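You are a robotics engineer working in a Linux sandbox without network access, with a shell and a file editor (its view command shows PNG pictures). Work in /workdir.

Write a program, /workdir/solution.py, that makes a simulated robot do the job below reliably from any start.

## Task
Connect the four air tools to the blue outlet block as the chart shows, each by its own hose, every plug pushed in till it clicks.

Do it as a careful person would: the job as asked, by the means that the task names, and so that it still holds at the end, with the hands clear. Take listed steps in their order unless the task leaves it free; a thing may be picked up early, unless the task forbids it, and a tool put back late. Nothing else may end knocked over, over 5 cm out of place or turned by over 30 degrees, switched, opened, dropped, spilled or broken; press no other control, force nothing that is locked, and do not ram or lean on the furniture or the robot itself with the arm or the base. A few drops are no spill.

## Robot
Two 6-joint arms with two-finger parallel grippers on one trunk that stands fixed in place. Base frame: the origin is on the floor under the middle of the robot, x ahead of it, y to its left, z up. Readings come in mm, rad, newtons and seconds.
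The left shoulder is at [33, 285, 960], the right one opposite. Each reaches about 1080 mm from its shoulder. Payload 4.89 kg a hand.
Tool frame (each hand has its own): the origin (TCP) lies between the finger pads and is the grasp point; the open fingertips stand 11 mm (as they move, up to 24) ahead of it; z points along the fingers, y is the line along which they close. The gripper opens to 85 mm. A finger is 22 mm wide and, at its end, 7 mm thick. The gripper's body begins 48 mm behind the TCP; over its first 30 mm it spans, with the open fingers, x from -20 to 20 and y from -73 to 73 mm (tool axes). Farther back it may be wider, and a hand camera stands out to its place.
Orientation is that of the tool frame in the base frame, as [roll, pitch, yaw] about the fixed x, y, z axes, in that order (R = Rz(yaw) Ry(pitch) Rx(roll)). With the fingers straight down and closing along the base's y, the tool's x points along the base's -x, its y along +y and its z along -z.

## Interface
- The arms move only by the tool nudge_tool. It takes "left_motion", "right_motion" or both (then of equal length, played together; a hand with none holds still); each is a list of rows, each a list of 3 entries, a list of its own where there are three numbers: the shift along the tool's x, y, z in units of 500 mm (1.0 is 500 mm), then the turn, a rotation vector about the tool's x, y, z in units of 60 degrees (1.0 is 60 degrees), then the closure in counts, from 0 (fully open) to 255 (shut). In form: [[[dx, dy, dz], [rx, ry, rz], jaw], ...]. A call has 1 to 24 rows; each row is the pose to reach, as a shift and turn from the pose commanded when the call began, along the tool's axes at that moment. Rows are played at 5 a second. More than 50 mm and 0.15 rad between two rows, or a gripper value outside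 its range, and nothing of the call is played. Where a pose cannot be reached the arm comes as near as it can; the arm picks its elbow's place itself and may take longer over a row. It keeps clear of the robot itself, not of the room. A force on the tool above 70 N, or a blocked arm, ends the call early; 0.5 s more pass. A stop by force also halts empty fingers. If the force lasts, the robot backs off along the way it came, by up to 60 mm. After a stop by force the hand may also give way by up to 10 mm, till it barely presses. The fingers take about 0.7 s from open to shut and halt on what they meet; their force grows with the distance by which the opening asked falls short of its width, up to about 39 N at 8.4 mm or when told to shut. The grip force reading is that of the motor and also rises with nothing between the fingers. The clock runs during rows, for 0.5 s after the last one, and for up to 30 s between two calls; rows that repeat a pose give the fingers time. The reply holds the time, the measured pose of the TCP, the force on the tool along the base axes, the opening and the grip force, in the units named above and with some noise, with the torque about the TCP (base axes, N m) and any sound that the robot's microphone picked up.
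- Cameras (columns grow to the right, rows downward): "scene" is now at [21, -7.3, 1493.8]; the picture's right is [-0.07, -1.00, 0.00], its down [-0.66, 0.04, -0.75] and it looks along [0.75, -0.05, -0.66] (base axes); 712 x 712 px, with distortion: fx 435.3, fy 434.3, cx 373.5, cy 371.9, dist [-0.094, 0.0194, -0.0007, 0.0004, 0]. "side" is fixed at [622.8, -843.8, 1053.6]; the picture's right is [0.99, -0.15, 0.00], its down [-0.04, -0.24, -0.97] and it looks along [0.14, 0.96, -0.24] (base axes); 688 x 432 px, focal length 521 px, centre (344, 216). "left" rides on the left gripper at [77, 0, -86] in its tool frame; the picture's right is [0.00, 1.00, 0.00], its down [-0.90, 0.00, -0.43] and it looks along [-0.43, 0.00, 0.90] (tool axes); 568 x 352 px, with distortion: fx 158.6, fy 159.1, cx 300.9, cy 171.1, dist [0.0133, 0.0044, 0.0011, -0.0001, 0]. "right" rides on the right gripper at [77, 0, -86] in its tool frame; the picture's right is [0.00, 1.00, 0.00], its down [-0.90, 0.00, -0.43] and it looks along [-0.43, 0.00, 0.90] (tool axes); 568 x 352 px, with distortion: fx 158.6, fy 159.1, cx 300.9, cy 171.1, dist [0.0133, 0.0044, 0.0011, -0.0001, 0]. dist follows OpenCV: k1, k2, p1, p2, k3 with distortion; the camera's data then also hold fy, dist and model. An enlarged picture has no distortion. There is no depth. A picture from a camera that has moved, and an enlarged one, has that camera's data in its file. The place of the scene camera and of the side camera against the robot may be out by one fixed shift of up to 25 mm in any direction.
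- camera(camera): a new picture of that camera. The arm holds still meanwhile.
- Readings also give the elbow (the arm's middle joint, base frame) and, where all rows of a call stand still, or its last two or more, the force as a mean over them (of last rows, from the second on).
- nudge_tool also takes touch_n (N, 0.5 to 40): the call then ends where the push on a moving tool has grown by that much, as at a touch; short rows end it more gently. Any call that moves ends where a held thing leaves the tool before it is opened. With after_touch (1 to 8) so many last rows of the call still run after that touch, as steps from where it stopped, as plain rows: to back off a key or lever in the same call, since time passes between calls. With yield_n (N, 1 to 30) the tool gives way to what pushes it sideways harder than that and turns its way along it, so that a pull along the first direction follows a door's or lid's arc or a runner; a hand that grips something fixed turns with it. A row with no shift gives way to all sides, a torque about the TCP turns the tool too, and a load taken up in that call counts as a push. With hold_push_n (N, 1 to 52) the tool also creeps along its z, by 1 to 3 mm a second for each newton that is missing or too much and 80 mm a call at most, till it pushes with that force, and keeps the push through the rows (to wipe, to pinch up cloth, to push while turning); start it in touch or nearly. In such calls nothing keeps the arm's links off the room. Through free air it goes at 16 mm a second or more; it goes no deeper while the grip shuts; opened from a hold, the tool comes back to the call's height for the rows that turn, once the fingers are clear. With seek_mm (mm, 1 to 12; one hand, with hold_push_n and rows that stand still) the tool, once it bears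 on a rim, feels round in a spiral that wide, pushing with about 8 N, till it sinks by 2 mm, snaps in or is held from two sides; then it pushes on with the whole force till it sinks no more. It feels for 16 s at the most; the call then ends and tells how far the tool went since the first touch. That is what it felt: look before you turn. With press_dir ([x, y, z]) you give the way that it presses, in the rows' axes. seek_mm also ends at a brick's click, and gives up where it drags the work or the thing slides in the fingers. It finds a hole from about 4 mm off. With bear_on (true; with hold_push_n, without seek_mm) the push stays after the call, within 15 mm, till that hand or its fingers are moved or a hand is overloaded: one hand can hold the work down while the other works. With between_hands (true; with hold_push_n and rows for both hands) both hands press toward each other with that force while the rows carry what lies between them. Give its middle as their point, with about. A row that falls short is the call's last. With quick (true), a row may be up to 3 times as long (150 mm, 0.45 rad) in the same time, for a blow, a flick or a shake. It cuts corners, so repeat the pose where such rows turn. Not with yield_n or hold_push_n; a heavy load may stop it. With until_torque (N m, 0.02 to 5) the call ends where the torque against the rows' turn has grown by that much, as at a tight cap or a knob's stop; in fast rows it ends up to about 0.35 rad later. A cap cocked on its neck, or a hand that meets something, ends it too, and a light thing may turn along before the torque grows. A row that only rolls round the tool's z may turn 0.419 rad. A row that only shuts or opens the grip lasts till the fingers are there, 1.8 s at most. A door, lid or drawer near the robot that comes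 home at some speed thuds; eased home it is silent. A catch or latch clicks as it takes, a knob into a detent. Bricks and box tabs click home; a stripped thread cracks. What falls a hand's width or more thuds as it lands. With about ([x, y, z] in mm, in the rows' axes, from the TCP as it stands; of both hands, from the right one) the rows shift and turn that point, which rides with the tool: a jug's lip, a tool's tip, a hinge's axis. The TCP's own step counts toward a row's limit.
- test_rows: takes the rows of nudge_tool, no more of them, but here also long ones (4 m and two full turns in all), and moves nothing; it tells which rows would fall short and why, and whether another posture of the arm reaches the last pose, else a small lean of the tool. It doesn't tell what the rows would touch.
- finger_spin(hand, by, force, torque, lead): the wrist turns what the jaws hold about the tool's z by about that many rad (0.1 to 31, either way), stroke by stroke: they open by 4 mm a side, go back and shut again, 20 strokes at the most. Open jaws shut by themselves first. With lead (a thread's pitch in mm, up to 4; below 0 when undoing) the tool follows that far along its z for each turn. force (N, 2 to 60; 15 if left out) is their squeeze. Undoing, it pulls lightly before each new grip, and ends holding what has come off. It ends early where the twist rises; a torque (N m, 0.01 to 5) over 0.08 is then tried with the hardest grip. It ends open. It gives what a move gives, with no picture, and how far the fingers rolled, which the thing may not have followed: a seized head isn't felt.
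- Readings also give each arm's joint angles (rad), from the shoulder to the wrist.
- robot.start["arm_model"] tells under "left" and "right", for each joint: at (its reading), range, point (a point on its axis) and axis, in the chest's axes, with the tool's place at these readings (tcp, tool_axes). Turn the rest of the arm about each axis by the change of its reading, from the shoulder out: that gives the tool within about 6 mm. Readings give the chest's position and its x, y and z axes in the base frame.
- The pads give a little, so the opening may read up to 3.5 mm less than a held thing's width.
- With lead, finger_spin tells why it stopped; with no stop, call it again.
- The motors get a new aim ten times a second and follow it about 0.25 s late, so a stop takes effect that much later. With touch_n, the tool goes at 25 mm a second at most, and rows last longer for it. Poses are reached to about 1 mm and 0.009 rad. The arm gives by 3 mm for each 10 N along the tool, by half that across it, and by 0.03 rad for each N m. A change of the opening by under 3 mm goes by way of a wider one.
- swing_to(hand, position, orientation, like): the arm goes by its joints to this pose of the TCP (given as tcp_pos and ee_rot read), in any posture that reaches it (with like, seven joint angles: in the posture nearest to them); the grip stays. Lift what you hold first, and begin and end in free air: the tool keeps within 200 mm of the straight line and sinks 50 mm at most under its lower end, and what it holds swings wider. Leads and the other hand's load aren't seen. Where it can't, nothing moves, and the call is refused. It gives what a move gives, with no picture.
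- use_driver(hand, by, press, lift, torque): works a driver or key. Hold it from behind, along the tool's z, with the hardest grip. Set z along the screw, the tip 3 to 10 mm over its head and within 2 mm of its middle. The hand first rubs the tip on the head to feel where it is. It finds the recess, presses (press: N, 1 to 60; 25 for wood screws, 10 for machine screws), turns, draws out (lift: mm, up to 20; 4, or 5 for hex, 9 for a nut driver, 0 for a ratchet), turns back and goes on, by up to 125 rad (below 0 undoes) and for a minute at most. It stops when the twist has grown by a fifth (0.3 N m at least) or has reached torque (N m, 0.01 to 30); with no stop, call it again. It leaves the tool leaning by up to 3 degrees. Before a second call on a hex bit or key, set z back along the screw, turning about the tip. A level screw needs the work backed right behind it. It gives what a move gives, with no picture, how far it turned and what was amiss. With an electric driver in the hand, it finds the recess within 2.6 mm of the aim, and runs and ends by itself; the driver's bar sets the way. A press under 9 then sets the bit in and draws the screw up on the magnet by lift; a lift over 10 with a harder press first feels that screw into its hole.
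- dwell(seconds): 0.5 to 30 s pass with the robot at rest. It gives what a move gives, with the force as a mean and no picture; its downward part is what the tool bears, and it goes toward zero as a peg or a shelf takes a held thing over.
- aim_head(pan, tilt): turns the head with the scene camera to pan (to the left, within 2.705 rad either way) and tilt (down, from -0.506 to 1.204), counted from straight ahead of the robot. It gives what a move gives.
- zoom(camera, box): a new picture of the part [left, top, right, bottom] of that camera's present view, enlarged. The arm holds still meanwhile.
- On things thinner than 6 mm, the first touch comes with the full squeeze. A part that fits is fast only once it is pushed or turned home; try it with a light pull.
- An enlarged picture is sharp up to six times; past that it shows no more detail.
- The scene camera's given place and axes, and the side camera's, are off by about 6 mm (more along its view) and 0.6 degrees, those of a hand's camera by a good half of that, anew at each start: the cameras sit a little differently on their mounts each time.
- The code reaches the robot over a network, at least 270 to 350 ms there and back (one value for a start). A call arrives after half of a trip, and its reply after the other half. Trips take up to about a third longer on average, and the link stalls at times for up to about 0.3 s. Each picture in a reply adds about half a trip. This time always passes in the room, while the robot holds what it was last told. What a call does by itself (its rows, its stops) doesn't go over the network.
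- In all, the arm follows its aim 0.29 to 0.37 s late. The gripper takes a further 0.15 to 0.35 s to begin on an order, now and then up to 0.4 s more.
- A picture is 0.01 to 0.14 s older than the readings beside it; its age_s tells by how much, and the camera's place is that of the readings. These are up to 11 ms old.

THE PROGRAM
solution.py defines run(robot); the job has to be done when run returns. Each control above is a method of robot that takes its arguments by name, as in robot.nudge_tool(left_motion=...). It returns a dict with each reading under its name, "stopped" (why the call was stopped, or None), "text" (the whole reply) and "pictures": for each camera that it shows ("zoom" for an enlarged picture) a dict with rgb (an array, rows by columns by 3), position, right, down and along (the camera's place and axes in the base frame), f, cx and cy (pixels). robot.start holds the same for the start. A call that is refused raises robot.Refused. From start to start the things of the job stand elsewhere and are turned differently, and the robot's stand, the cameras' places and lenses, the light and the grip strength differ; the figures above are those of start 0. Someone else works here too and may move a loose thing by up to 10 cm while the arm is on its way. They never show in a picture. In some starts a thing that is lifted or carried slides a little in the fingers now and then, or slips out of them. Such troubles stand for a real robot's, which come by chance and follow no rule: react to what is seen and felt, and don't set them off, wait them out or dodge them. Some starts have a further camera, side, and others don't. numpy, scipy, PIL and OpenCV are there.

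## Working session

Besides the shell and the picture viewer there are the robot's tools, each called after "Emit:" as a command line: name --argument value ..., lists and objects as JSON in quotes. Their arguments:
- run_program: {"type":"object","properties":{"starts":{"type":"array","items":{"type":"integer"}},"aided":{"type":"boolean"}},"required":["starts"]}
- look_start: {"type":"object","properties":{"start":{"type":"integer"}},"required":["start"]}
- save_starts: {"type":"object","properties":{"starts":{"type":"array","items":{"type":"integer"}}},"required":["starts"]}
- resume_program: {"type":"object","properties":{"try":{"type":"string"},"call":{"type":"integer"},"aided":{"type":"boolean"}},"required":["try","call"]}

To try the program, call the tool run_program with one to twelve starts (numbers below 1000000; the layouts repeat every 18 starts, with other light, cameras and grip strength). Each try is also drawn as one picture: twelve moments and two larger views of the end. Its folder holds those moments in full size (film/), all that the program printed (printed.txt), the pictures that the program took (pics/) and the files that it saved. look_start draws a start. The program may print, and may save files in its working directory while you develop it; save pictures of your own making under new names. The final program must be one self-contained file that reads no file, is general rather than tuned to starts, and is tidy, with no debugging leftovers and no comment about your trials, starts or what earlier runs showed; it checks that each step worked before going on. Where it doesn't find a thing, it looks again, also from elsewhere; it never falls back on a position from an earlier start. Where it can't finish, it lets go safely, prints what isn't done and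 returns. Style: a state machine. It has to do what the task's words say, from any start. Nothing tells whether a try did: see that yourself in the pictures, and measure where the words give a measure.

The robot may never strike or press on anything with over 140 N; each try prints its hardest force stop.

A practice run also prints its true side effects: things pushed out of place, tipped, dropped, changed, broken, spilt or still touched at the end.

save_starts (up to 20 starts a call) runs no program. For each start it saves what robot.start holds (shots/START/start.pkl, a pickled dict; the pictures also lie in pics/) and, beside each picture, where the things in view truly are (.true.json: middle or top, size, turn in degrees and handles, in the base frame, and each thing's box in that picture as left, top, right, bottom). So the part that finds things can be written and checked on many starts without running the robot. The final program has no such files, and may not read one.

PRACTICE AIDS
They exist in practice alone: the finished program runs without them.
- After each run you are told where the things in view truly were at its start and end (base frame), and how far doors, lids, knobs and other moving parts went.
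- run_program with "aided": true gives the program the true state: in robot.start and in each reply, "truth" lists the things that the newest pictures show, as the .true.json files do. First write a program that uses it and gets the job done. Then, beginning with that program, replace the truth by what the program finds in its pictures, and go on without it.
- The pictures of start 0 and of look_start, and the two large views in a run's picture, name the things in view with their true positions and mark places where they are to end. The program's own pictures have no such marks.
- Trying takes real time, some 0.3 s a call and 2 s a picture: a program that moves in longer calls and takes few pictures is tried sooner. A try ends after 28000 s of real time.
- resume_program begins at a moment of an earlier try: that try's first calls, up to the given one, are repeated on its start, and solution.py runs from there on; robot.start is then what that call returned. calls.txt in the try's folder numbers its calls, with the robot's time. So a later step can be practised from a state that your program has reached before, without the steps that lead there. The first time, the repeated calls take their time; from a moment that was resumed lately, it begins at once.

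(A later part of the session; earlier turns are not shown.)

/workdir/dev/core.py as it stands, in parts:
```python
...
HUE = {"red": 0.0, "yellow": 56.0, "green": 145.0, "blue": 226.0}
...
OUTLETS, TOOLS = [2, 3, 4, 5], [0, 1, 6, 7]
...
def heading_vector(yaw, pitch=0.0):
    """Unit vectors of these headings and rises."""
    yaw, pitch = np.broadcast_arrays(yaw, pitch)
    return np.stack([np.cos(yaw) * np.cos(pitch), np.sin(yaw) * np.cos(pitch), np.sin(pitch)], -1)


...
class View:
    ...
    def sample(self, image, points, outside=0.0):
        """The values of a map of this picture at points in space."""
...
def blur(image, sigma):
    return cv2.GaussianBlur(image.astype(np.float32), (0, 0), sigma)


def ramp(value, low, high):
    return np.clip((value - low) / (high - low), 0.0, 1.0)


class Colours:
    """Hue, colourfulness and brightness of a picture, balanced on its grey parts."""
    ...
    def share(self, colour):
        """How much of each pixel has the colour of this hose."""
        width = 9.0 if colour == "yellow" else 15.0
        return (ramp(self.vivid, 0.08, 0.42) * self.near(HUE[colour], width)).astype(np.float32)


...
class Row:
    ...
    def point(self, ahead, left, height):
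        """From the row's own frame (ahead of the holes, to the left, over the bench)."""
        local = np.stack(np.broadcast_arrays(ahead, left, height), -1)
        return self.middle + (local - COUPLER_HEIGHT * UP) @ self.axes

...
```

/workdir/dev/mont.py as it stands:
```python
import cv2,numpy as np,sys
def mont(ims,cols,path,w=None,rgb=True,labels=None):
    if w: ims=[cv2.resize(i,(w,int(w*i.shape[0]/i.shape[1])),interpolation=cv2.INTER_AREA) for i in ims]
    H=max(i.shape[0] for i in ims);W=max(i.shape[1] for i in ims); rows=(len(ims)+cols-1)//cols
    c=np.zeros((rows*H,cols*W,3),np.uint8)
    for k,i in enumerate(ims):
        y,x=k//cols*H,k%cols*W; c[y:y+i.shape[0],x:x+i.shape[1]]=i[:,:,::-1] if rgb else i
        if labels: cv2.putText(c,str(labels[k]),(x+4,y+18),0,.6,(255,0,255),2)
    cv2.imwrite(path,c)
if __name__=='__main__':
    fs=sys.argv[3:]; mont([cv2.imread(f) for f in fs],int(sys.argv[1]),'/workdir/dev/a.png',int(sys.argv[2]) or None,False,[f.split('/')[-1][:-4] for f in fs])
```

Emit:
run_program --starts '[18,19,20]' --aided true

```text
start 18: the program ran to its end; ended at 28 s after 25 calls; force stops 0; side effects: none; picture: runs/007_start18/film.png
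truly, at the start (base frame, mm): yellow air hose middle [849.0, -77.0, 743.0]; yellow plug middle [812.0, 159.0, 747.0], turned 72.0 degrees; yellow plug middle [865.0, -316.0, 747.0], turned 56.0 degrees; blue air hose middle [711.0, -135.0, 743.0]; blue plug middle [696.0, 105.0, 747.0], turned 33.0 degrees; blue plug middle [727.0, -374.0, 747.0], turned 107.0 degrees; red air hose middle [861.0, 81.0, 743.0]; red plug middle [834.0, 320.0, 747.0], turned 107.0 degrees; red plug middle [889.0, -157.0, 747.0], turned 114.0 degrees; green air hose middle [788.0, -8.0, 743.0]; green plug middle [729.0, 224.0, 747.0], turned 159.0 degrees; green plug middle [848.0, -241.0, 747.0], turned 143.0 degrees; scrap tray middle [888.0, -550.0, 755.0], turned -90.0 degrees; clamp flange middle [848.0, -750.0, 861.0], turned -90.0 degrees; clogged brush middle [848.0, -750.0, 844.0], turned -90.0 degrees
truly, at the end (base frame, mm): yellow air hose middle [849.0, -77.0, 743.0]; yellow plug middle [812.0, 159.0, 747.0], turned 72.0 degrees; yellow plug middle [865.0, -316.0, 747.0], turned 56.0 degrees; blue air hose middle [711.0, -135.0, 743.0]; blue plug middle [696.0, 105.0, 747.0], turned 33.0 degrees; blue plug middle [727.0, -374.0, 747.0], turned 107.0 degrees; red air hose middle [861.0, 81.0, 743.0]; red plug middle [834.0, 320.0, 747.0], turned 107.0 degrees; red plug middle [889.0, -157.0, 747.0], turned 114.0 degrees; green air hose middle [788.0, -8.0, 743.0]; green plug middle [729.0, 224.0, 747.0], turned 159.0 degrees; green plug middle [848.0, -241.0, 747.0], turned 143.0 degrees; scrap tray middle [888.0, -550.0, 755.0], turned -90.0 degrees
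[316. 337. 378. 363.] Row(middle=array([891.23127088, -21.57165425, 784.91129522]), yaw=np.float64(-0.0005628836189917025), offsets=array([ 225.5,  160.5,   75. ,   25. ,  -25. ,  -75. , -160.5, -225.5]))
Row(middle=array([883.23610784, -39.93524751, 784.67456981]), yaw=np.float64(-0.0010888244938173184), offsets=array([ 224.1036051 ,  159.47492906,   74.90007577,   25.09678148,
        -24.90767958,  -74.72143768, -159.7384081 , -224.81706143])) {'left': array([-3.00182005, -0.52979042, -1.26893785, -0.00661158,  0.00586126,
       -0.00353368]), 'right': array([ 5.54052632e-01, -1.46420258e+00,  3.07986483e+00,  9.26635809e-05,
        1.91255040e-03, -1.53326057e-03])} [0.02 0.05 0.06 0.04 0.01 0.06 0.02 0.05 0.1  0.1  0.2  0.06 0.21 0.03
 0.12 0.01 0.08 0.2  0.04 0.06 0.14 0.19 0.13]

start 19: the program ran to its end; ended at 28 s after 25 calls; force stops 0; side effects: none; picture: runs/007_start19/film.png
truly, at the start (base frame, mm): yellow air hose middle [685.0, 102.0, 743.0]; yellow plug middle [680.0, 342.0, 747.0], turned 29.0 degrees; yellow plug middle [690.0, -137.0, 747.0], turned 58.0 degrees; blue air hose middle [608.0, -71.0, 743.0]; blue plug middle [595.0, 168.0, 747.0], turned 53.0 degrees; blue plug middle [622.0, -311.0, 747.0], turned 86.0 degrees; red air hose middle [779.0, 134.0, 743.0]; red plug middle [803.0, 372.0, 747.0], turned 112.0 degrees; red plug middle [755.0, -105.0, 747.0], turned 119.0 degrees; green air hose middle [635.0, 149.0, 743.0]; green plug middle [642.0, 389.0, 747.0], turned 129.0 degrees; green plug middle [628.0, -90.0, 747.0], turned 126.0 degrees; scrap tray middle [788.0, -500.0, 755.0], turned -90.0 degrees; air line chart middle [1002.0, -108.0, 873.0], turned -81.0 degrees
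truly, at the end (base frame, mm): yellow air hose middle [685.0, 102.0, 743.0]; yellow plug middle [680.0, 342.0, 747.0], turned 29.0 degrees; yellow plug middle [690.0, -137.0, 747.0], turned 58.0 degrees; blue air hose middle [608.0, -71.0, 743.0]; blue plug middle [595.0, 168.0, 747.0], turned 53.0 degrees; blue plug middle [622.0, -311.0, 747.0], turned 86.0 degrees; red air hose middle [779.0, 134.0, 743.0]; red plug middle [803.0, 372.0, 747.0], turned 112.0 degrees; red plug middle [755.0, -105.0, 747.0], turned 119.0 degrees; green air hose middle [635.0, 149.0, 743.0]; green plug middle [642.0, 389.0, 747.0], turned 129.0 degrees; green plug middle [628.0, -90.0, 747.0], turned 126.0 degrees; scrap tray middle [788.0, -500.0, 755.0], turned -90.0 degrees
[362. 296. 440. 314.] Row(middle=array([784.16781654, -13.47431519, 797.24948663]), yaw=np.float64(-0.006393185290681714), offsets=array([ 225.5,  160.5,   75. ,   25. ,  -25. ,  -75. , -160.5, -225.5]))
Row(middle=array([782.75084051,   9.22754245, 784.79737099]), yaw=np.float64(0.0036201752500856343), offsets=array([ 225.27521311,  160.3487653 ,   75.40604288,  -24.12088715,
        -25.18811036,  -74.99769488, -159.89676881, -224.61984697])) {'left': array([-3.63013489e+00,  1.49462792e+00, -2.87517853e+00, -3.31390239e-03,
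       -5.51103956e-03,  9.78031671e-03]), 'right': array([ 2.44197731e+00,  9.22082107e-01, -8.32489646e-01, -7.56910209e-03,
       -1.29396557e-03,  8.34072592e-03])} [1.700e-01 7.000e-02 1.400e-01 4.928e+01 1.300e-01 7.000e-02 7.000e-02
 6.000e-02 1.500e-01 2.000e-01 5.000e-02 5.000e-02 8.000e-02 1.200e-01
 3.200e-01 4.000e-02 4.000e-02 1.800e-01 1.300e-01 7.000e-02 3.000e-02
 1.500e-01 1.900e-01 6.000e-02]

start 20: the program ran to its end; ended at 30 s after 25 calls; force stops 0; side effects: none; picture: runs/007_start20/film.png
truly, at the start (base frame, mm): yellow air hose middle [806.0, 91.0, 748.0]; yellow plug middle [786.0, 330.0, 747.0], turned -175.0 degrees; yellow plug middle [856.0, -142.0, 747.0], turned 16.0 degrees; blue air hose middle [764.0, 129.0, 743.0]; blue plug middle [842.0, 354.0, 747.0], turned -61.0 degrees; blue plug middle [711.0, -104.0, 747.0], turned -45.0 degrees; red air hose middle [845.0, 67.0, 747.0]; red plug middle [888.0, 303.0, 747.0], turned 169.0 degrees; red plug middle [810.0, -171.0, 747.0], turned -11.0 degrees; green air hose middle [708.0, -50.0, 743.0]; green plug middle [733.0, 188.0, 747.0], turned 139.0 degrees; green plug middle [683.0, -289.0, 747.0], turned 129.0 degrees
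truly, at the end (base frame, mm): yellow air hose middle [806.0, 91.0, 748.0]; yellow plug middle [786.0, 330.0, 747.0], turned -175.0 degrees; yellow plug middle [856.0, -142.0, 747.0], turned 16.0 degrees; blue air hose middle [764.0, 129.0, 743.0]; blue plug middle [842.0, 354.0, 747.0], turned -61.0 degrees; blue plug middle [711.0, -104.0, 747.0], turned -45.0 degrees; red air hose middle [845.0, 67.0, 747.0]; red plug middle [888.0, 303.0, 747.0], turned 169.0 degrees; red plug middle [810.0, -171.0, 747.0], turned -11.0 degrees; green air hose middle [708.0, -50.0, 743.0]; green plug middle [733.0, 188.0, 747.0], turned 139.0 degrees; green plug middle [683.0, -289.0, 747.0], turned 129.0 degrees; scrap tray middle [888.0, -500.0, 755.0], turned -90.0 degrees
[321. 415. 396. 432.] Row(middle=array([884.94597666,  -2.92815359, 768.42763404]), yaw=np.float64(0.01336810709760087), offsets=array([ 225.5,  160.5,   75. ,   25. ,  -25. ,  -75. , -160.5, -225.5]))
Row(middle=array([882.36769871,   9.59257818, 784.20232074]), yaw=np.float64(0.0018465115018131122), offsets=array([ 225.57401029,  160.44293509,   75.1187841 ,   25.02112482,
        -25.10131525,  -75.1563422 , -160.37735866, -225.52113633])) {'left': array([ 2.95053321e+00, -2.25444244e+00, -8.51639208e+00,  1.67595375e-03,
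       -1.86621325e-03,  9.80536646e-03]), 'right': array([ 3.80873410e+00,  2.37504273e+00,  1.19277375e+00, -5.07723339e-03,
       -3.16894738e-03,  1.45185611e-03])} [0.12 0.04 0.24 0.18 0.16 0.13 0.05 0.08 0.1  0.18 0.21 0.02 0.18 0.07
 0.09 0.17 0.11 0.11 0.17 0.11 0.11 0.05 0.07 0.12 0.03 0.02]
```

```bash
cd /workdir/dev; cat > ld.py <<'E'
import pickle,core,numpy as np
np.set_printoptions(precision=2,suppress=True,linewidth=200)
def un(x):
    if isinstance(x,dict):
        if '__c' in x: return getattr(core,x['__c'])(**{k:un(v) for k,v in x.items() if k!='__c'})
        return {k:un(v) for k,v in x.items()}
    if isinstance(x,list): return [un(v) for v in x]
    return x
def load(f): return un(pickle.load(open(f,'rb')))
E
python3 - <<'E'
from ld import *
from mont import mont
D=load('../runs/007_start20/d.pkl')
mont([v.rgb for h,v in D['survey']]+[v.rgb for h,v in D['cal'][:6]]+[D['chart'].rgb[100:540],D['tools'][0].rgb[130:570]],3,'a.png',568)
E
```

```text
(no output)
```

View /workdir/dev/a.png

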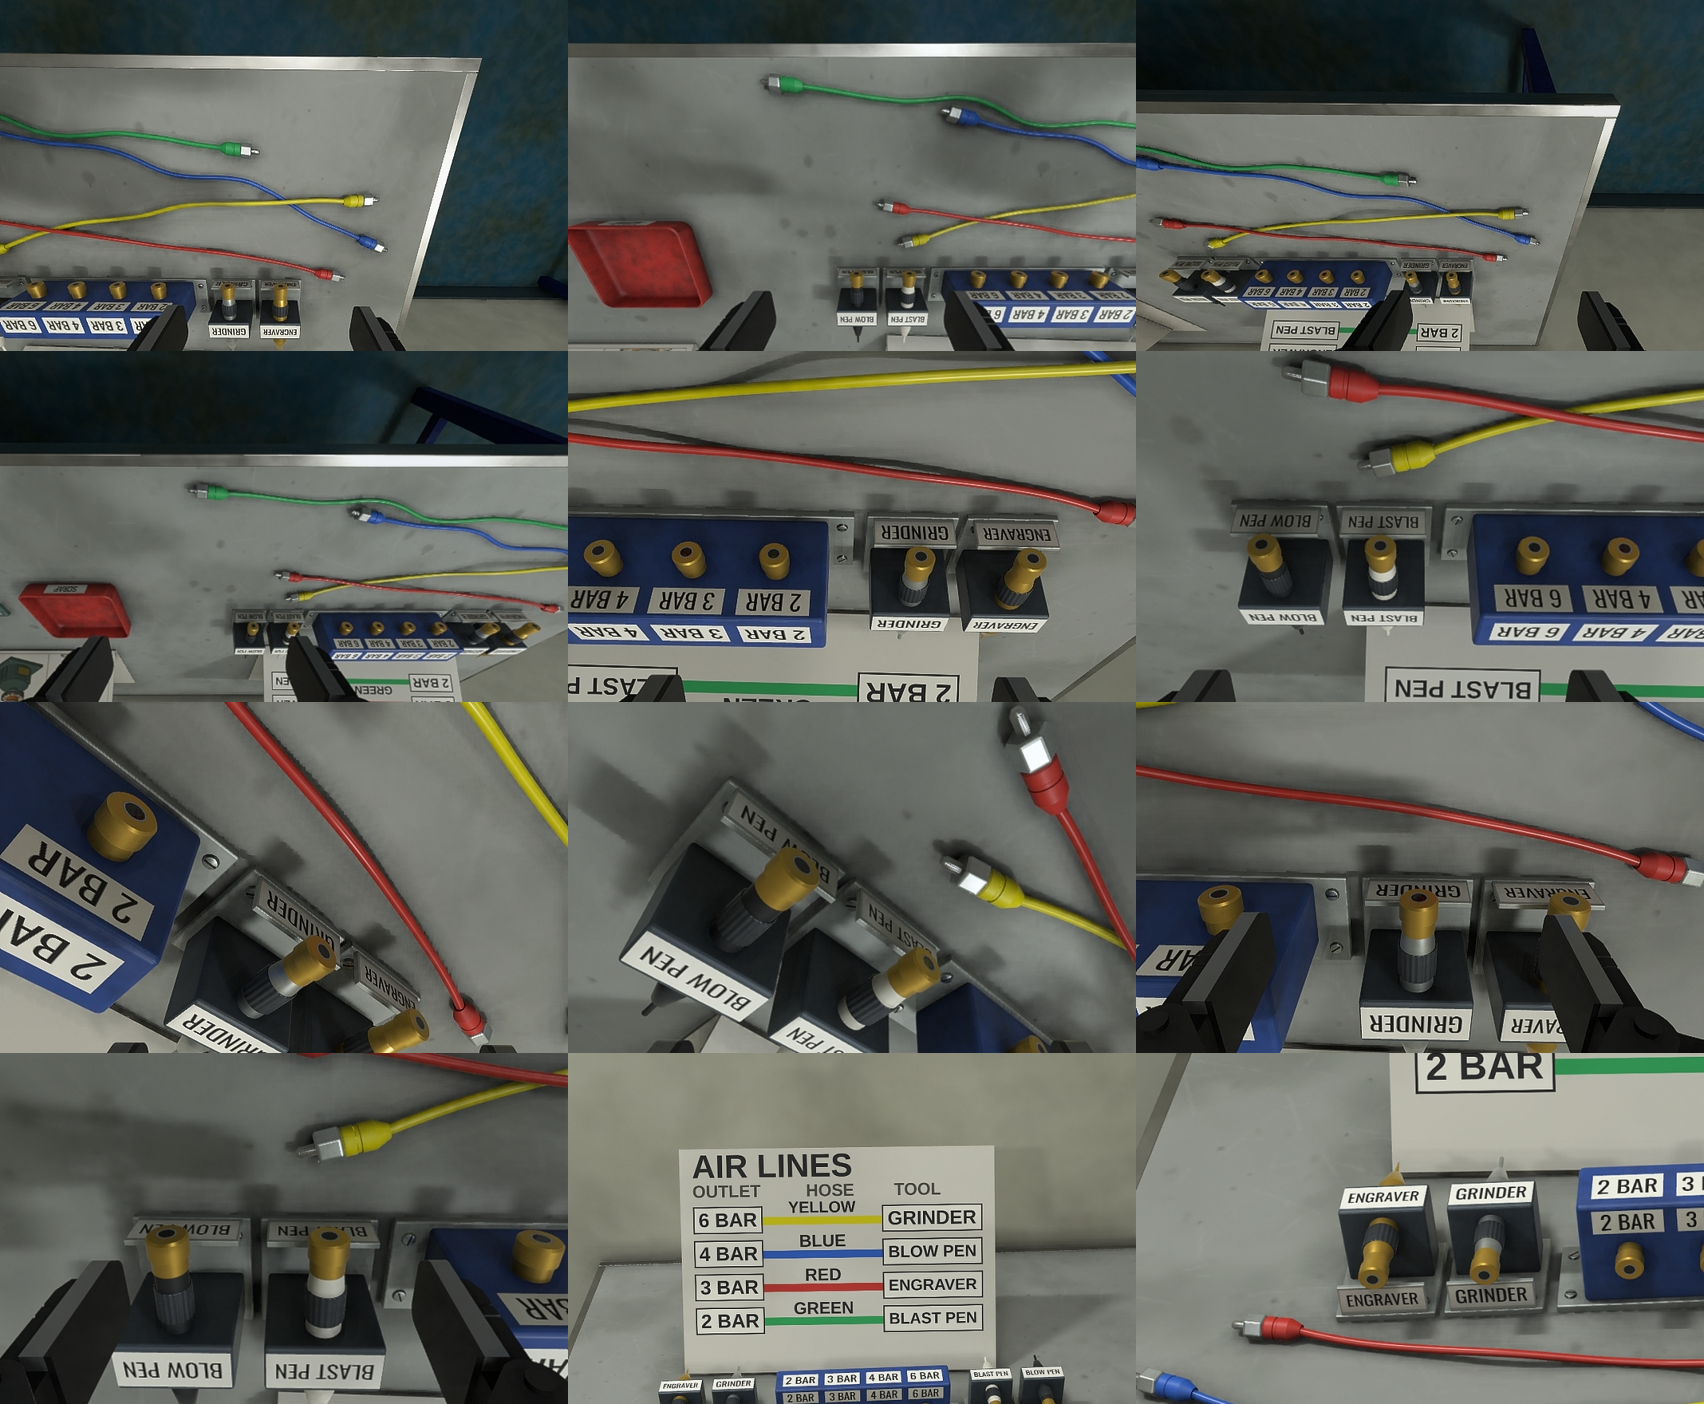

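```bash
cd /workdir/src; cat > 40_chart.py <<'E'
# ---------------------------------------------------------------------------------------
# The chart and the labels
# ---------------------------------------------------------------------------------------

def chart_bars(view):
    """The chart's coloured bars from the top down, as (colour, left pixel, right pixel); or None."""
    colours, choices = Colours(view.rgb), []
    for colour in HUE:
        mask = (colours.share(colour) > 0.45).astype(np.uint8)
        bars = []
        for outline in cv2.findContours(mask, cv2.RETR_EXTERNAL, cv2.CHAIN_APPROX_NONE)[0]:
            middle, sides, angle = cv2.minAreaRect(outline)
            length, width = max(sides), min(sides)
            if length > 30 and 6 * width < length < 30 * width and cv2.contourArea(outline) > 0.6 * length * width:
                turn = math.radians(angle if sides[0] > sides[1] else angle + 90)
                half = heading_vector(turn)[:2] * math.copysign(length / 2, math.cos(turn))
                bars.append((colour, middle - half, middle + half))
        choices.append(bars)

    def unevenness(bars):
        ends = np.array([bar[1:] for bar in bars])
        return np.abs(np.diff(ends, 2, axis=0)).max() / math.dist(*ends[0])

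    stacks = [sorted(bars, key=lambda bar: bar[1][1]) for bars in itertools.product(*choices)]
    return min((bars for bars in stacks if unevenness(bars) < 0.1), key=unevenness, default=None)


def word_shape(patch):
    """The dark lettering of a patch of plain ground, cut out and brought to one size; or None."""
    if min(patch.shape) < 8:
        return None
    ground, ink = np.percentile(patch, [85, 3])
    lettering = ramp(patch, ground, ink - 1e-3)
    rows = np.flatnonzero(lettering.mean(1) > 0.5 * np.percentile(lettering.mean(1), 85))
    if ink > 0.7 * ground or len(rows) < 5:
        return None
    lettering = lettering[rows[0]:rows[-1] + 1]
    columns = np.flatnonzero(lettering.max(0) > 0.55)
    if len(columns) < 10:
        return None
    shape = blur(cv2.resize(lettering[:, columns[0]:columns[-1] + 1], (96, 16), interpolation=cv2.INTER_AREA), 0.9)
    return (shape - shape.mean()) / shape.std()


def biggest_patch(grey, mask, margin):
    """The part of grey within the biggest blob of mask, less a margin in parts of its height."""
    count, _, stats, _ = cv2.connectedComponentsWithStats(mask.astype(np.uint8))
    if count < 2:
        return grey[:0]
    left, top, width, height, _ = max(stats[1:], key=lambda stat: stat[2] * stat[3])
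    edge = round(margin * height)
    return grey[top + edge:top + height - edge, left + edge // 2 + 1:left + width - edge // 2 - 1]


def chart_words(view, bars):
    """For each bar, the shapes of the words in the frames at its left and right ends."""
    grid = np.array([[(0, line), (1, line)] for line in range(len(bars))], float).reshape(-1, 2)
    to_pixels = cv2.findHomography(grid, np.array([bar[1:] for bar in bars]).reshape(-1, 2))[0]
    grey = view.rgb.astype(np.float32).mean(-1)
    words = []
    for line in range(len(bars)):
        words.append([])
        for low, high in ((-0.7, 0.01), (0.99, 1.95)):
            mesh = np.dstack(np.meshgrid(np.arange(low, high, 0.004), line + np.arange(-0.5, 0.5, 0.0125)))
            strip = cv2.remap(grey, cv2.perspectiveTransform(mesh, to_pixels).astype(np.float32), None, cv2.INTER_CUBIC)
            paper = cv2.morphologyEx(strip, cv2.MORPH_CLOSE, np.ones((25, 25), np.uint8))
            frame = strip < 0.84 * paper
            words[-1].append(word_shape(biggest_patch(strip, frame, 0.16)))
    return words


def label_word(view, row, coupler):
    """The shape of the word on the white label on top of a coupler's block or holder."""
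    near, far, height, half = (19, 62, 77, 24.5) if coupler in OUTLETS else (34, 74, 61, 31)
    left, ahead = np.meshgrid(row.offsets[coupler] + np.arange(half, -half, -0.25), np.arange(far, near, -0.3))
    strip = view.sample(view.rgb.min(-1).astype(np.float32), row.point(ahead, left, height))
    white = strip > 0.8 * np.percentile(strip, 93)
    return word_shape(biggest_patch(strip, cv2.morphologyEx(white.astype(np.uint8), cv2.MORPH_OPEN, np.ones((3, 3))), 0.1))


def word_distance(one, other):
    """How unlike two words look, when their letters may differ in width."""
    cost = ((one.T[:, None] - other.T[None]) ** 2).mean(-1)
    total = np.full((len(cost) + 2,) * 2, np.inf)
    total[1, 1] = 0.0
    for i, line in enumerate(cost, start=2):
        before = cost[max(i - 3, 0)]
        total[i, 2:] = 2 * line + np.minimum.reduce([total[i - 1, 1:-1], total[i - 1, :-2] + np.roll(line, 1),
                                                     total[i - 2, 1:-1] + before])
    return total[-1, -1] / len(cost) / 2


def pair_words(on_chart, on_labels):
    """For each word of the chart the number of its label; None unless one pairing is clearly the best."""
    if any(word is None for word in [*on_chart, *on_labels]):
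        return None
    cost = np.array([[word_distance(word, label) for label in on_labels] for word in on_chart])
    lines = np.arange(len(cost))
    best, second = sorted(itertools.permutations(lines), key=lambda order: cost[lines, order].sum())[:2]
    clear = cost[lines, second].sum() - cost[lines, best].sum() > 0.03
    return best if clear and cost[lines, best].max() < 0.7 else None


def read_connections(chart_view, label_views, row):
    """For each hose colour its two couplers, the left one first; None if something can't be read."""
    bars = chart_bars(chart_view)
    if bars is None:
        return None
    words = chart_words(chart_view, bars)
    couplers = []
    for end, group in enumerate((OUTLETS, TOOLS)):
        labels = [label_word(label_views[k], row, k) for k in group]
        order = pair_words([pair[end] for pair in words], labels)
        if order is None:
            return None
        couplers.append([group[k] for k in order])
    return {bar[0]: sorted(pair) for bar, *pair in zip(bars, *couplers)}


E
cat > ../dev/build.sh <<'E'
#!/bin/bash
cd /workdir; cat src/[0-9]*.py > dev/core.py
if [ "$1" = final ]; then cp dev/core.py solution.py; elif [ -n "$1" ]; then cat dev/core.py "$@" > solution.py; fi
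E
chmod +x ../dev/build.sh; ../dev/build.sh; cd ../dev; cat > tchart.py <<'E'
from ld import *
from core import *
from mont import mont
import sys
ims=[]
for f in sys.argv[1:]:
    D=load(f); row=D['row0']; lv=[D['tools'][0]]*2+[D['block']]*4+[D['tools'][1]]*2
    print(f,read_connections(D['chart'],lv,row))
    bars=chart_bars(D['chart']); W=chart_words(D['chart'],bars)
    L=[label_word(lv[k],row,k) for k in range(8)]
    for e,g in enumerate((OUTLETS,TOOLS)):
        try: print(np.array([[word_distance(w[e],L[k]) for k in g] for w in W]).ravel())
        except Exception as x: print(x)
    for w in [w[0] for w in W]+[w[1] for w in W]+L:
        ims.append(np.zeros((34,196,3),np.uint8) if w is None else np.pad(cv2.resize(np.clip(100+w*70,0,255).astype(np.uint8),None,fx=2,fy=2),((1,1),(2,2)))[...,None].repeat(3,2))
mont(ims,8,'a.png')
E
python3 tchart.py ../runs/007*/d.pkl
```

```text
../runs/007_start18/d.pkl None
[0.34 0.2  0.26 0.09 0.9  0.88 0.75 0.86 0.21 0.09 0.31 0.23 0.1  0.19 0.4  0.32]
[1.08 0.9  1.21 1.08 0.8  0.74 0.49 0.18 1.04 1.26 1.27 1.23 0.93 0.85 0.15 0.52]
../runs/007_start19/d.pkl {'yellow': [1, 5], 'blue': [4, 7], 'red': [0, 3], 'green': [2, 6]}
[0.34 0.2  0.27 0.08 0.38 0.31 0.08 0.33 0.2  0.08 0.31 0.21 0.09 0.18 0.36 0.31]
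[0.75 0.14 0.95 0.82 0.81 0.74 0.49 0.15 0.18 0.74 0.91 0.82 0.96 0.83 0.14 0.49]
../runs/007_start20/d.pkl None
[0.33 0.2  0.28 0.09 0.38 0.31 0.11 0.34 0.82 0.86 0.8  0.93 0.1  0.21 0.39 0.37]
[1.21 1.11 1.38 1.24 1.2  1.19 1.1  0.88 0.19 0.75 0.93 0.82 0.98 0.86 0.14 0.5 ]
```

View /workdir/dev/a.png

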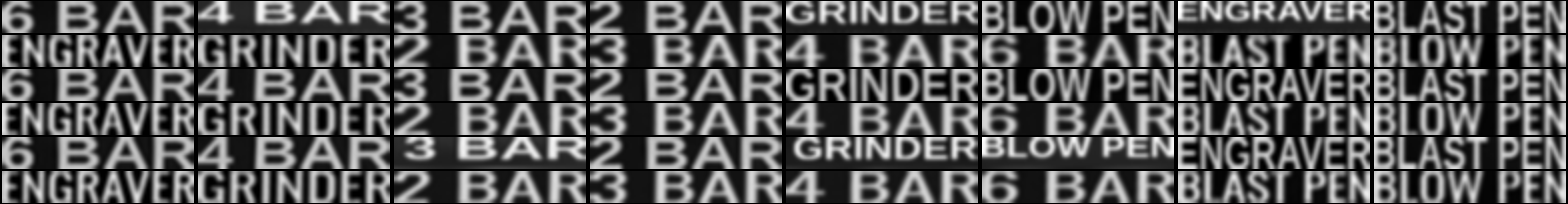

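```bash
cd /workdir && ls -la . src dev runs && cat dev/build.sh && cat src/10_head.py src/20_view.py
```

```text
.:
total 56
drwxr-xr-x  8 agent agent  4096 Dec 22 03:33 .
drwxr-xr-x 22 root  root   4096 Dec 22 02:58 ..
drwxr-xr-x  2 agent agent  4096 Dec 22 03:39 dev
drwxr-xr-x  2 agent agent  4096 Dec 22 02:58 pics
drwxr-xr-x 10 agent agent  4096 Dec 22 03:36 runs
drwxr-xr-x 20 agent agent  4096 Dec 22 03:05 shots
-rw-r--r--  1 agent agent 21632 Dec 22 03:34 solution.py
drwxr-xr-x  2 agent agent  4096 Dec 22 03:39 src
drwxr-xr-x  3 agent agent  4096 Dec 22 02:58 start0

dev:
total 10144
drwxr-xr-x 2 agent agent    4096 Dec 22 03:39 .
drwxr-xr-x 8 agent agent    4096 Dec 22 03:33 ..
-rw-r--r-- 1 agent agent  615624 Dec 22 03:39 a.png
-rw-r--r-- 1 agent agent 1546655 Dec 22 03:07 b.png
-rw-r--r-- 1 agent agent    1374 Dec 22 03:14 ba.py
-rwxr-xr-x 1 agent agent     173 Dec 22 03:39 build.sh
-rw-r--r-- 1 agent agent   25335 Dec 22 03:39 core.py
-rw-r--r-- 1 agent agent     997 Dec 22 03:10 e1.py
-rw-r--r-- 1 agent agent     905 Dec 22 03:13 e2.py
-rw-r--r-- 1 agent agent    1353 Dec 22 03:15 e3.py
-rw-r--r-- 1 agent agent    2846 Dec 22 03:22 e4.py
-rw-r--r-- 1 agent agent    2005 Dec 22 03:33 e5.py
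-rw-r--r-- 1 agent agent    1929 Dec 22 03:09 kin.py
-rw-r--r-- 1 agent agent     391 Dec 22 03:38 ld.py
-rw-r--r-- 1 agent agent    3984 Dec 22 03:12 lib.py
-rw-r--r-- 1 agent agent     736 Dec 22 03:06 m.py
-rw-r--r-- 1 agent agent 2646423 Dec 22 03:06 m0.png
-rw-r--r-- 1 agent agent 2773635 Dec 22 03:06 m1.png
-rw-r--r-- 1 agent agent 2694601 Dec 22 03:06 m2.png
-rw-r--r-- 1 agent agent     734 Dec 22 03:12 mont.py
-rw-r--r-- 1 agent agent     770 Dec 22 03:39 tchart.py
-rw-r--r-- 1 agent agent     244 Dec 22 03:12 tools.py
-rw-r--r-- 1 agent agent    1316 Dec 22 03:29 wire.py

runs:
total 40
drwxr-xr-x 10 agent agent 4096 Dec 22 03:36 .
drwxr-xr-x  8 agent agent 4096 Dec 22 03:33 ..
drwxr-xr-x  4 agent agent 4096 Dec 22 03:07 002_start0
drwxr-xr-x  4 agent agent 4096 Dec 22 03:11 003_start0
drwxr-xr-x  4 agent agent 4096 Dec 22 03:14 004_start0
drwxr-xr-x  4 agent agent 4096 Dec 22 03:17 005_start0
drwxr-xr-x  4 agent agent 4096 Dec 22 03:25 006_start0
drwxr-xr-x  4 agent agent 4096 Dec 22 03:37 007_start18
drwxr-xr-x  4 agent agent 4096 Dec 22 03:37 007_start19
drwxr-xr-x  4 agent agent 4096 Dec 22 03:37 007_start20

src:
total 44
drwxr-xr-x 2 agent agent 4096 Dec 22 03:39 .
drwxr-xr-x 8 agent agent 4096 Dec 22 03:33 ..
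-rw-r--r-- 1 agent agent 1946 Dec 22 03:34 10_head.py
-rw-r--r-- 1 agent agent 5641 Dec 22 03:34 20_view.py
-rw-r--r-- 1 agent agent 5289 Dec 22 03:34 30_row.py
-rw-r--r-- 1 agent agent 5993 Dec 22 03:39 40_chart.py
-rw-r--r-- 1 agent agent 6466 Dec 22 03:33 60_body.py
#!/bin/bash
cd /workdir; cat src/[0-9]*.py > dev/core.py
if [ "$1" = final ]; then cp dev/core.py solution.py; elif [ -n "$1" ]; then cat dev/core.py "$@" > solution.py; fi
"""Connect four air tools to the outlet block, each by its own hose, as the chart shows.

The program is a state machine (class Job).  It finds the row of couplers, reads the
chart and the labels, and calibrates the hand cameras on the couplers' holes.  Then it
repeats: survey the hoses, pick one plug, carry it, push it in till it snaps, try it
with a light pull.  A plug that the fingers cannot get at is first drawn to a free place.

Lengths are in mm, angles in rad, forces in N, all in the base frame unless said otherwise.
"""
import itertools
import math
from dataclasses import dataclass, replace

import cv2
import numpy as np
from scipy.optimize import least_squares, linear_sum_assignment
from scipy.spatial import cKDTree
from scipy.spatial.transform import Rotation

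UP = np.array([0.0, 0.0, 1.0])
SIDE = {"left": 1, "right": -1}
HUE = {"red": 0.0, "yellow": 56.0, "green": 145.0, "blue": 226.0}
BRASS_HUE = 42.0

# The row of couplers: their places along it, from left to right, and their size.
COUPLER_OFFSETS = np.array([225.5, 160.5, 75.0, 25.0, -25.0, -75.0, -160.5, -225.5])
OUTLETS, TOOLS = [2, 3, 4, 5], [0, 1, 6, 7]
COUPLER_HEIGHT, HOLE_WIDTH = 43.0, 8.0

# A hose and its plugs.  A plug's centre is where its coloured boot meets its hexagon.
HOSE_LENGTH, HOSE_RADIUS = 440.0, 3.0
PLUG_RADIUS, NOSE_AHEAD, SHOULDER_AHEAD = 7.0, 22.0, 12.0
CONE_BEHIND, BOOT_BEHIND = 13.0, 21.0

# The gripper.
TIP_AHEAD = 24.0
FULL_GAP = 85.0


def heading_vector(yaw, pitch=0.0):
    """Unit vectors of these headings and rises."""
    yaw, pitch = np.broadcast_arrays(yaw, pitch)
    return np.stack([np.cos(yaw) * np.cos(pitch), np.sin(yaw) * np.cos(pitch), np.sin(pitch)], -1)


def unit(vector):
    return vector / (np.linalg.norm(vector, axis=-1, keepdims=True) + 1e-12)


def wrap(angle, middle=0.0):
    """The same angle, within half a turn of middle."""
    return (angle - middle + math.pi) % (2 * math.pi) - math.pi + middle


# ---------------------------------------------------------------------------------------
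# Pictures
# ---------------------------------------------------------------------------------------

@dataclass
class View:
    """A picture with its camera."""

    rgb: np.ndarray
    origin: np.ndarray
    axes: np.ndarray
    focal: np.ndarray
    centre: np.ndarray
    dist: np.ndarray

    @classmethod
    def of(cls, picture):
        return cls(np.asarray(picture["rgb"]), np.array(picture["position"], float),
                   np.array([picture["right"], picture["down"], picture["along"]], float),
                   np.array([picture["f"], picture.get("fy", picture["f"])], float),
                   np.array([picture["cx"], picture["cy"]], float) - 0.5,
                   np.array(picture.get("dist", np.zeros(5)), float))

    def remounted(self, mount):
        """The view with the camera shifted by mount[:3] and turned by mount[3:], in its own axes."""
        return replace(self, origin=self.origin + mount[:3] @ self.axes,
                       axes=Rotation.from_rotvec(mount[3:]).as_matrix() @ self.axes)

    @property
    def size(self):
        return np.array(self.rgb.shape[1::-1])

    def scale(self, points):
        """Pixels per mm at these points."""
        return self.focal[0] / np.maximum((points - self.origin) @ self.axes[2], 1.0)

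    def project(self, points):
        local = (np.asarray(points) - self.origin) @ self.axes.T
        flat = local[..., :2] / np.maximum(local[..., 2:], 1.0)
        if self.dist.any():
            radius2 = np.minimum((flat ** 2).sum(-1, keepdims=True), 5.0)
            flat = flat * (1 + self.dist[0] * radius2 + self.dist[1] * radius2 ** 2)
        return self.centre + self.focal * flat

    def rays(self, pixels):
        flat = (np.asarray(pixels, float).reshape(-1, 1, 2) - self.centre) / self.focal
        flat = cv2.undistortPoints(flat, np.eye(3), self.dist)[:, 0]
        return unit(np.column_stack([flat, np.ones(len(flat))]) @ self.axes)

    def on_plane(self, pixels, point, normal=UP):
        """Where the rays of these pixels meet a plane."""
        rays = self.rays(pixels)
        return self.origin + rays * ((point - self.origin) @ normal / (rays @ normal))[:, None]

    def sample(self, image, points, outside=0.0):
        """The values of a map of this picture at points in space."""
        pixels = self.project(points).astype(np.float32)
        flat = pixels.reshape(-1, 2)
        padded = np.resize(flat, (-(-len(flat) // 256), 256, 2))
        values = cv2.remap(image, padded, None, cv2.INTER_LINEAR, borderValue=float(outside))
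        return values.ravel()[:len(flat)].reshape(pixels.shape[:-1])


def blur(image, sigma):
    return cv2.GaussianBlur(image.astype(np.float32), (0, 0), sigma)


def ramp(value, low, high):
    return np.clip((value - low) / (high - low), 0.0, 1.0)


class Colours:
    """Hue, colourfulness and brightness of a picture, balanced on its grey parts."""

    def __init__(self, rgb):
        image = blur(rgb, 0.6)
        pixels = image[::3, ::3].reshape(-1, 3)
        white = np.full(3, 128.0)
        for tolerance in (0.4, 0.15):
            balanced = pixels * white.mean() / white
            top = balanced.max(1)
            grey = (top - balanced.min(1) < tolerance * top) & (top > 0.4 * np.percentile(top, 85))
            if grey.sum() > 50:
                white = np.median(pixels[grey], 0) + 1.0
        red, green, blue = np.moveaxis(image / white, -1, 0).astype(np.float32)
        warm, lush = red - (green + blue) / 2, (green - blue) * math.sqrt(0.75)
        self.hue = np.degrees(np.arctan2(lush, warm))
        self.light = np.maximum(red, np.maximum(green, blue))
        self.vivid = np.hypot(warm, lush) / (self.light + 0.4)

    def near(self, hue, width):
        """1 where the hue is within width of the given one, fading out beyond."""
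        return ramp(np.abs((self.hue - hue + 180) % 360 - 180), 1.5 * width, width)

    def share(self, colour):
        """How much of each pixel has the colour of this hose."""
        width = 9.0 if colour == "yellow" else 15.0
        return (ramp(self.vivid, 0.08, 0.42) * self.near(HUE[colour], width)).astype(np.float32)


def find_holes(view):
    """The pixel and width of each dark round hole in a brass face."""
    colours = Colours(view.rgb)
    brass = ((colours.vivid > 0.17) & (colours.near(BRASS_HUE, 18.0) > 0.5)).astype(np.uint8)
    red = blur(view.rgb[..., 0], 0.6)
    holes = []
    bright = cv2.morphologyEx(red, cv2.MORPH_CLOSE, np.ones((41, 41), np.uint8))
    for face in (brass, brass & (red > 0.6 * bright)):
        outlines, nesting = cv2.findContours(face, cv2.RETR_CCOMP, cv2.CHAIN_APPROX_NONE)
        for outline, links in zip(outlines, nesting[0] if outlines else []):
            if links[3] < 0 or len(outline) < 16:
                continue
            middle, axes, _ = ellipse = cv2.fitEllipse(outline)
            inner, ring = np.zeros((2,) + face.shape, np.uint8)
            cv2.ellipse(inner, (middle, (0.6 * axes[0], 0.6 * axes[1]), ellipse[2]), 1, -1)
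            cv2.ellipse(ring, (middle, (1.4 * axes[0], 1.4 * axes[1]), ellipse[2]), 1, 2)
            if (cv2.contourArea(outline) > 0.92 * math.pi * axes[0] * axes[1] / 4
                    and min(axes) > 0.35 * max(axes) and inner.any() and ring.any()
                    and np.median(red[inner > 0]) < 0.8 * np.median(red[ring > 0])
                    and all(math.dist(middle, other[:2]) > width / 2 for *other, width in holes)):
                holes.append((*middle, max(axes)))
    return np.array(holes).reshape(-1, 3)
```

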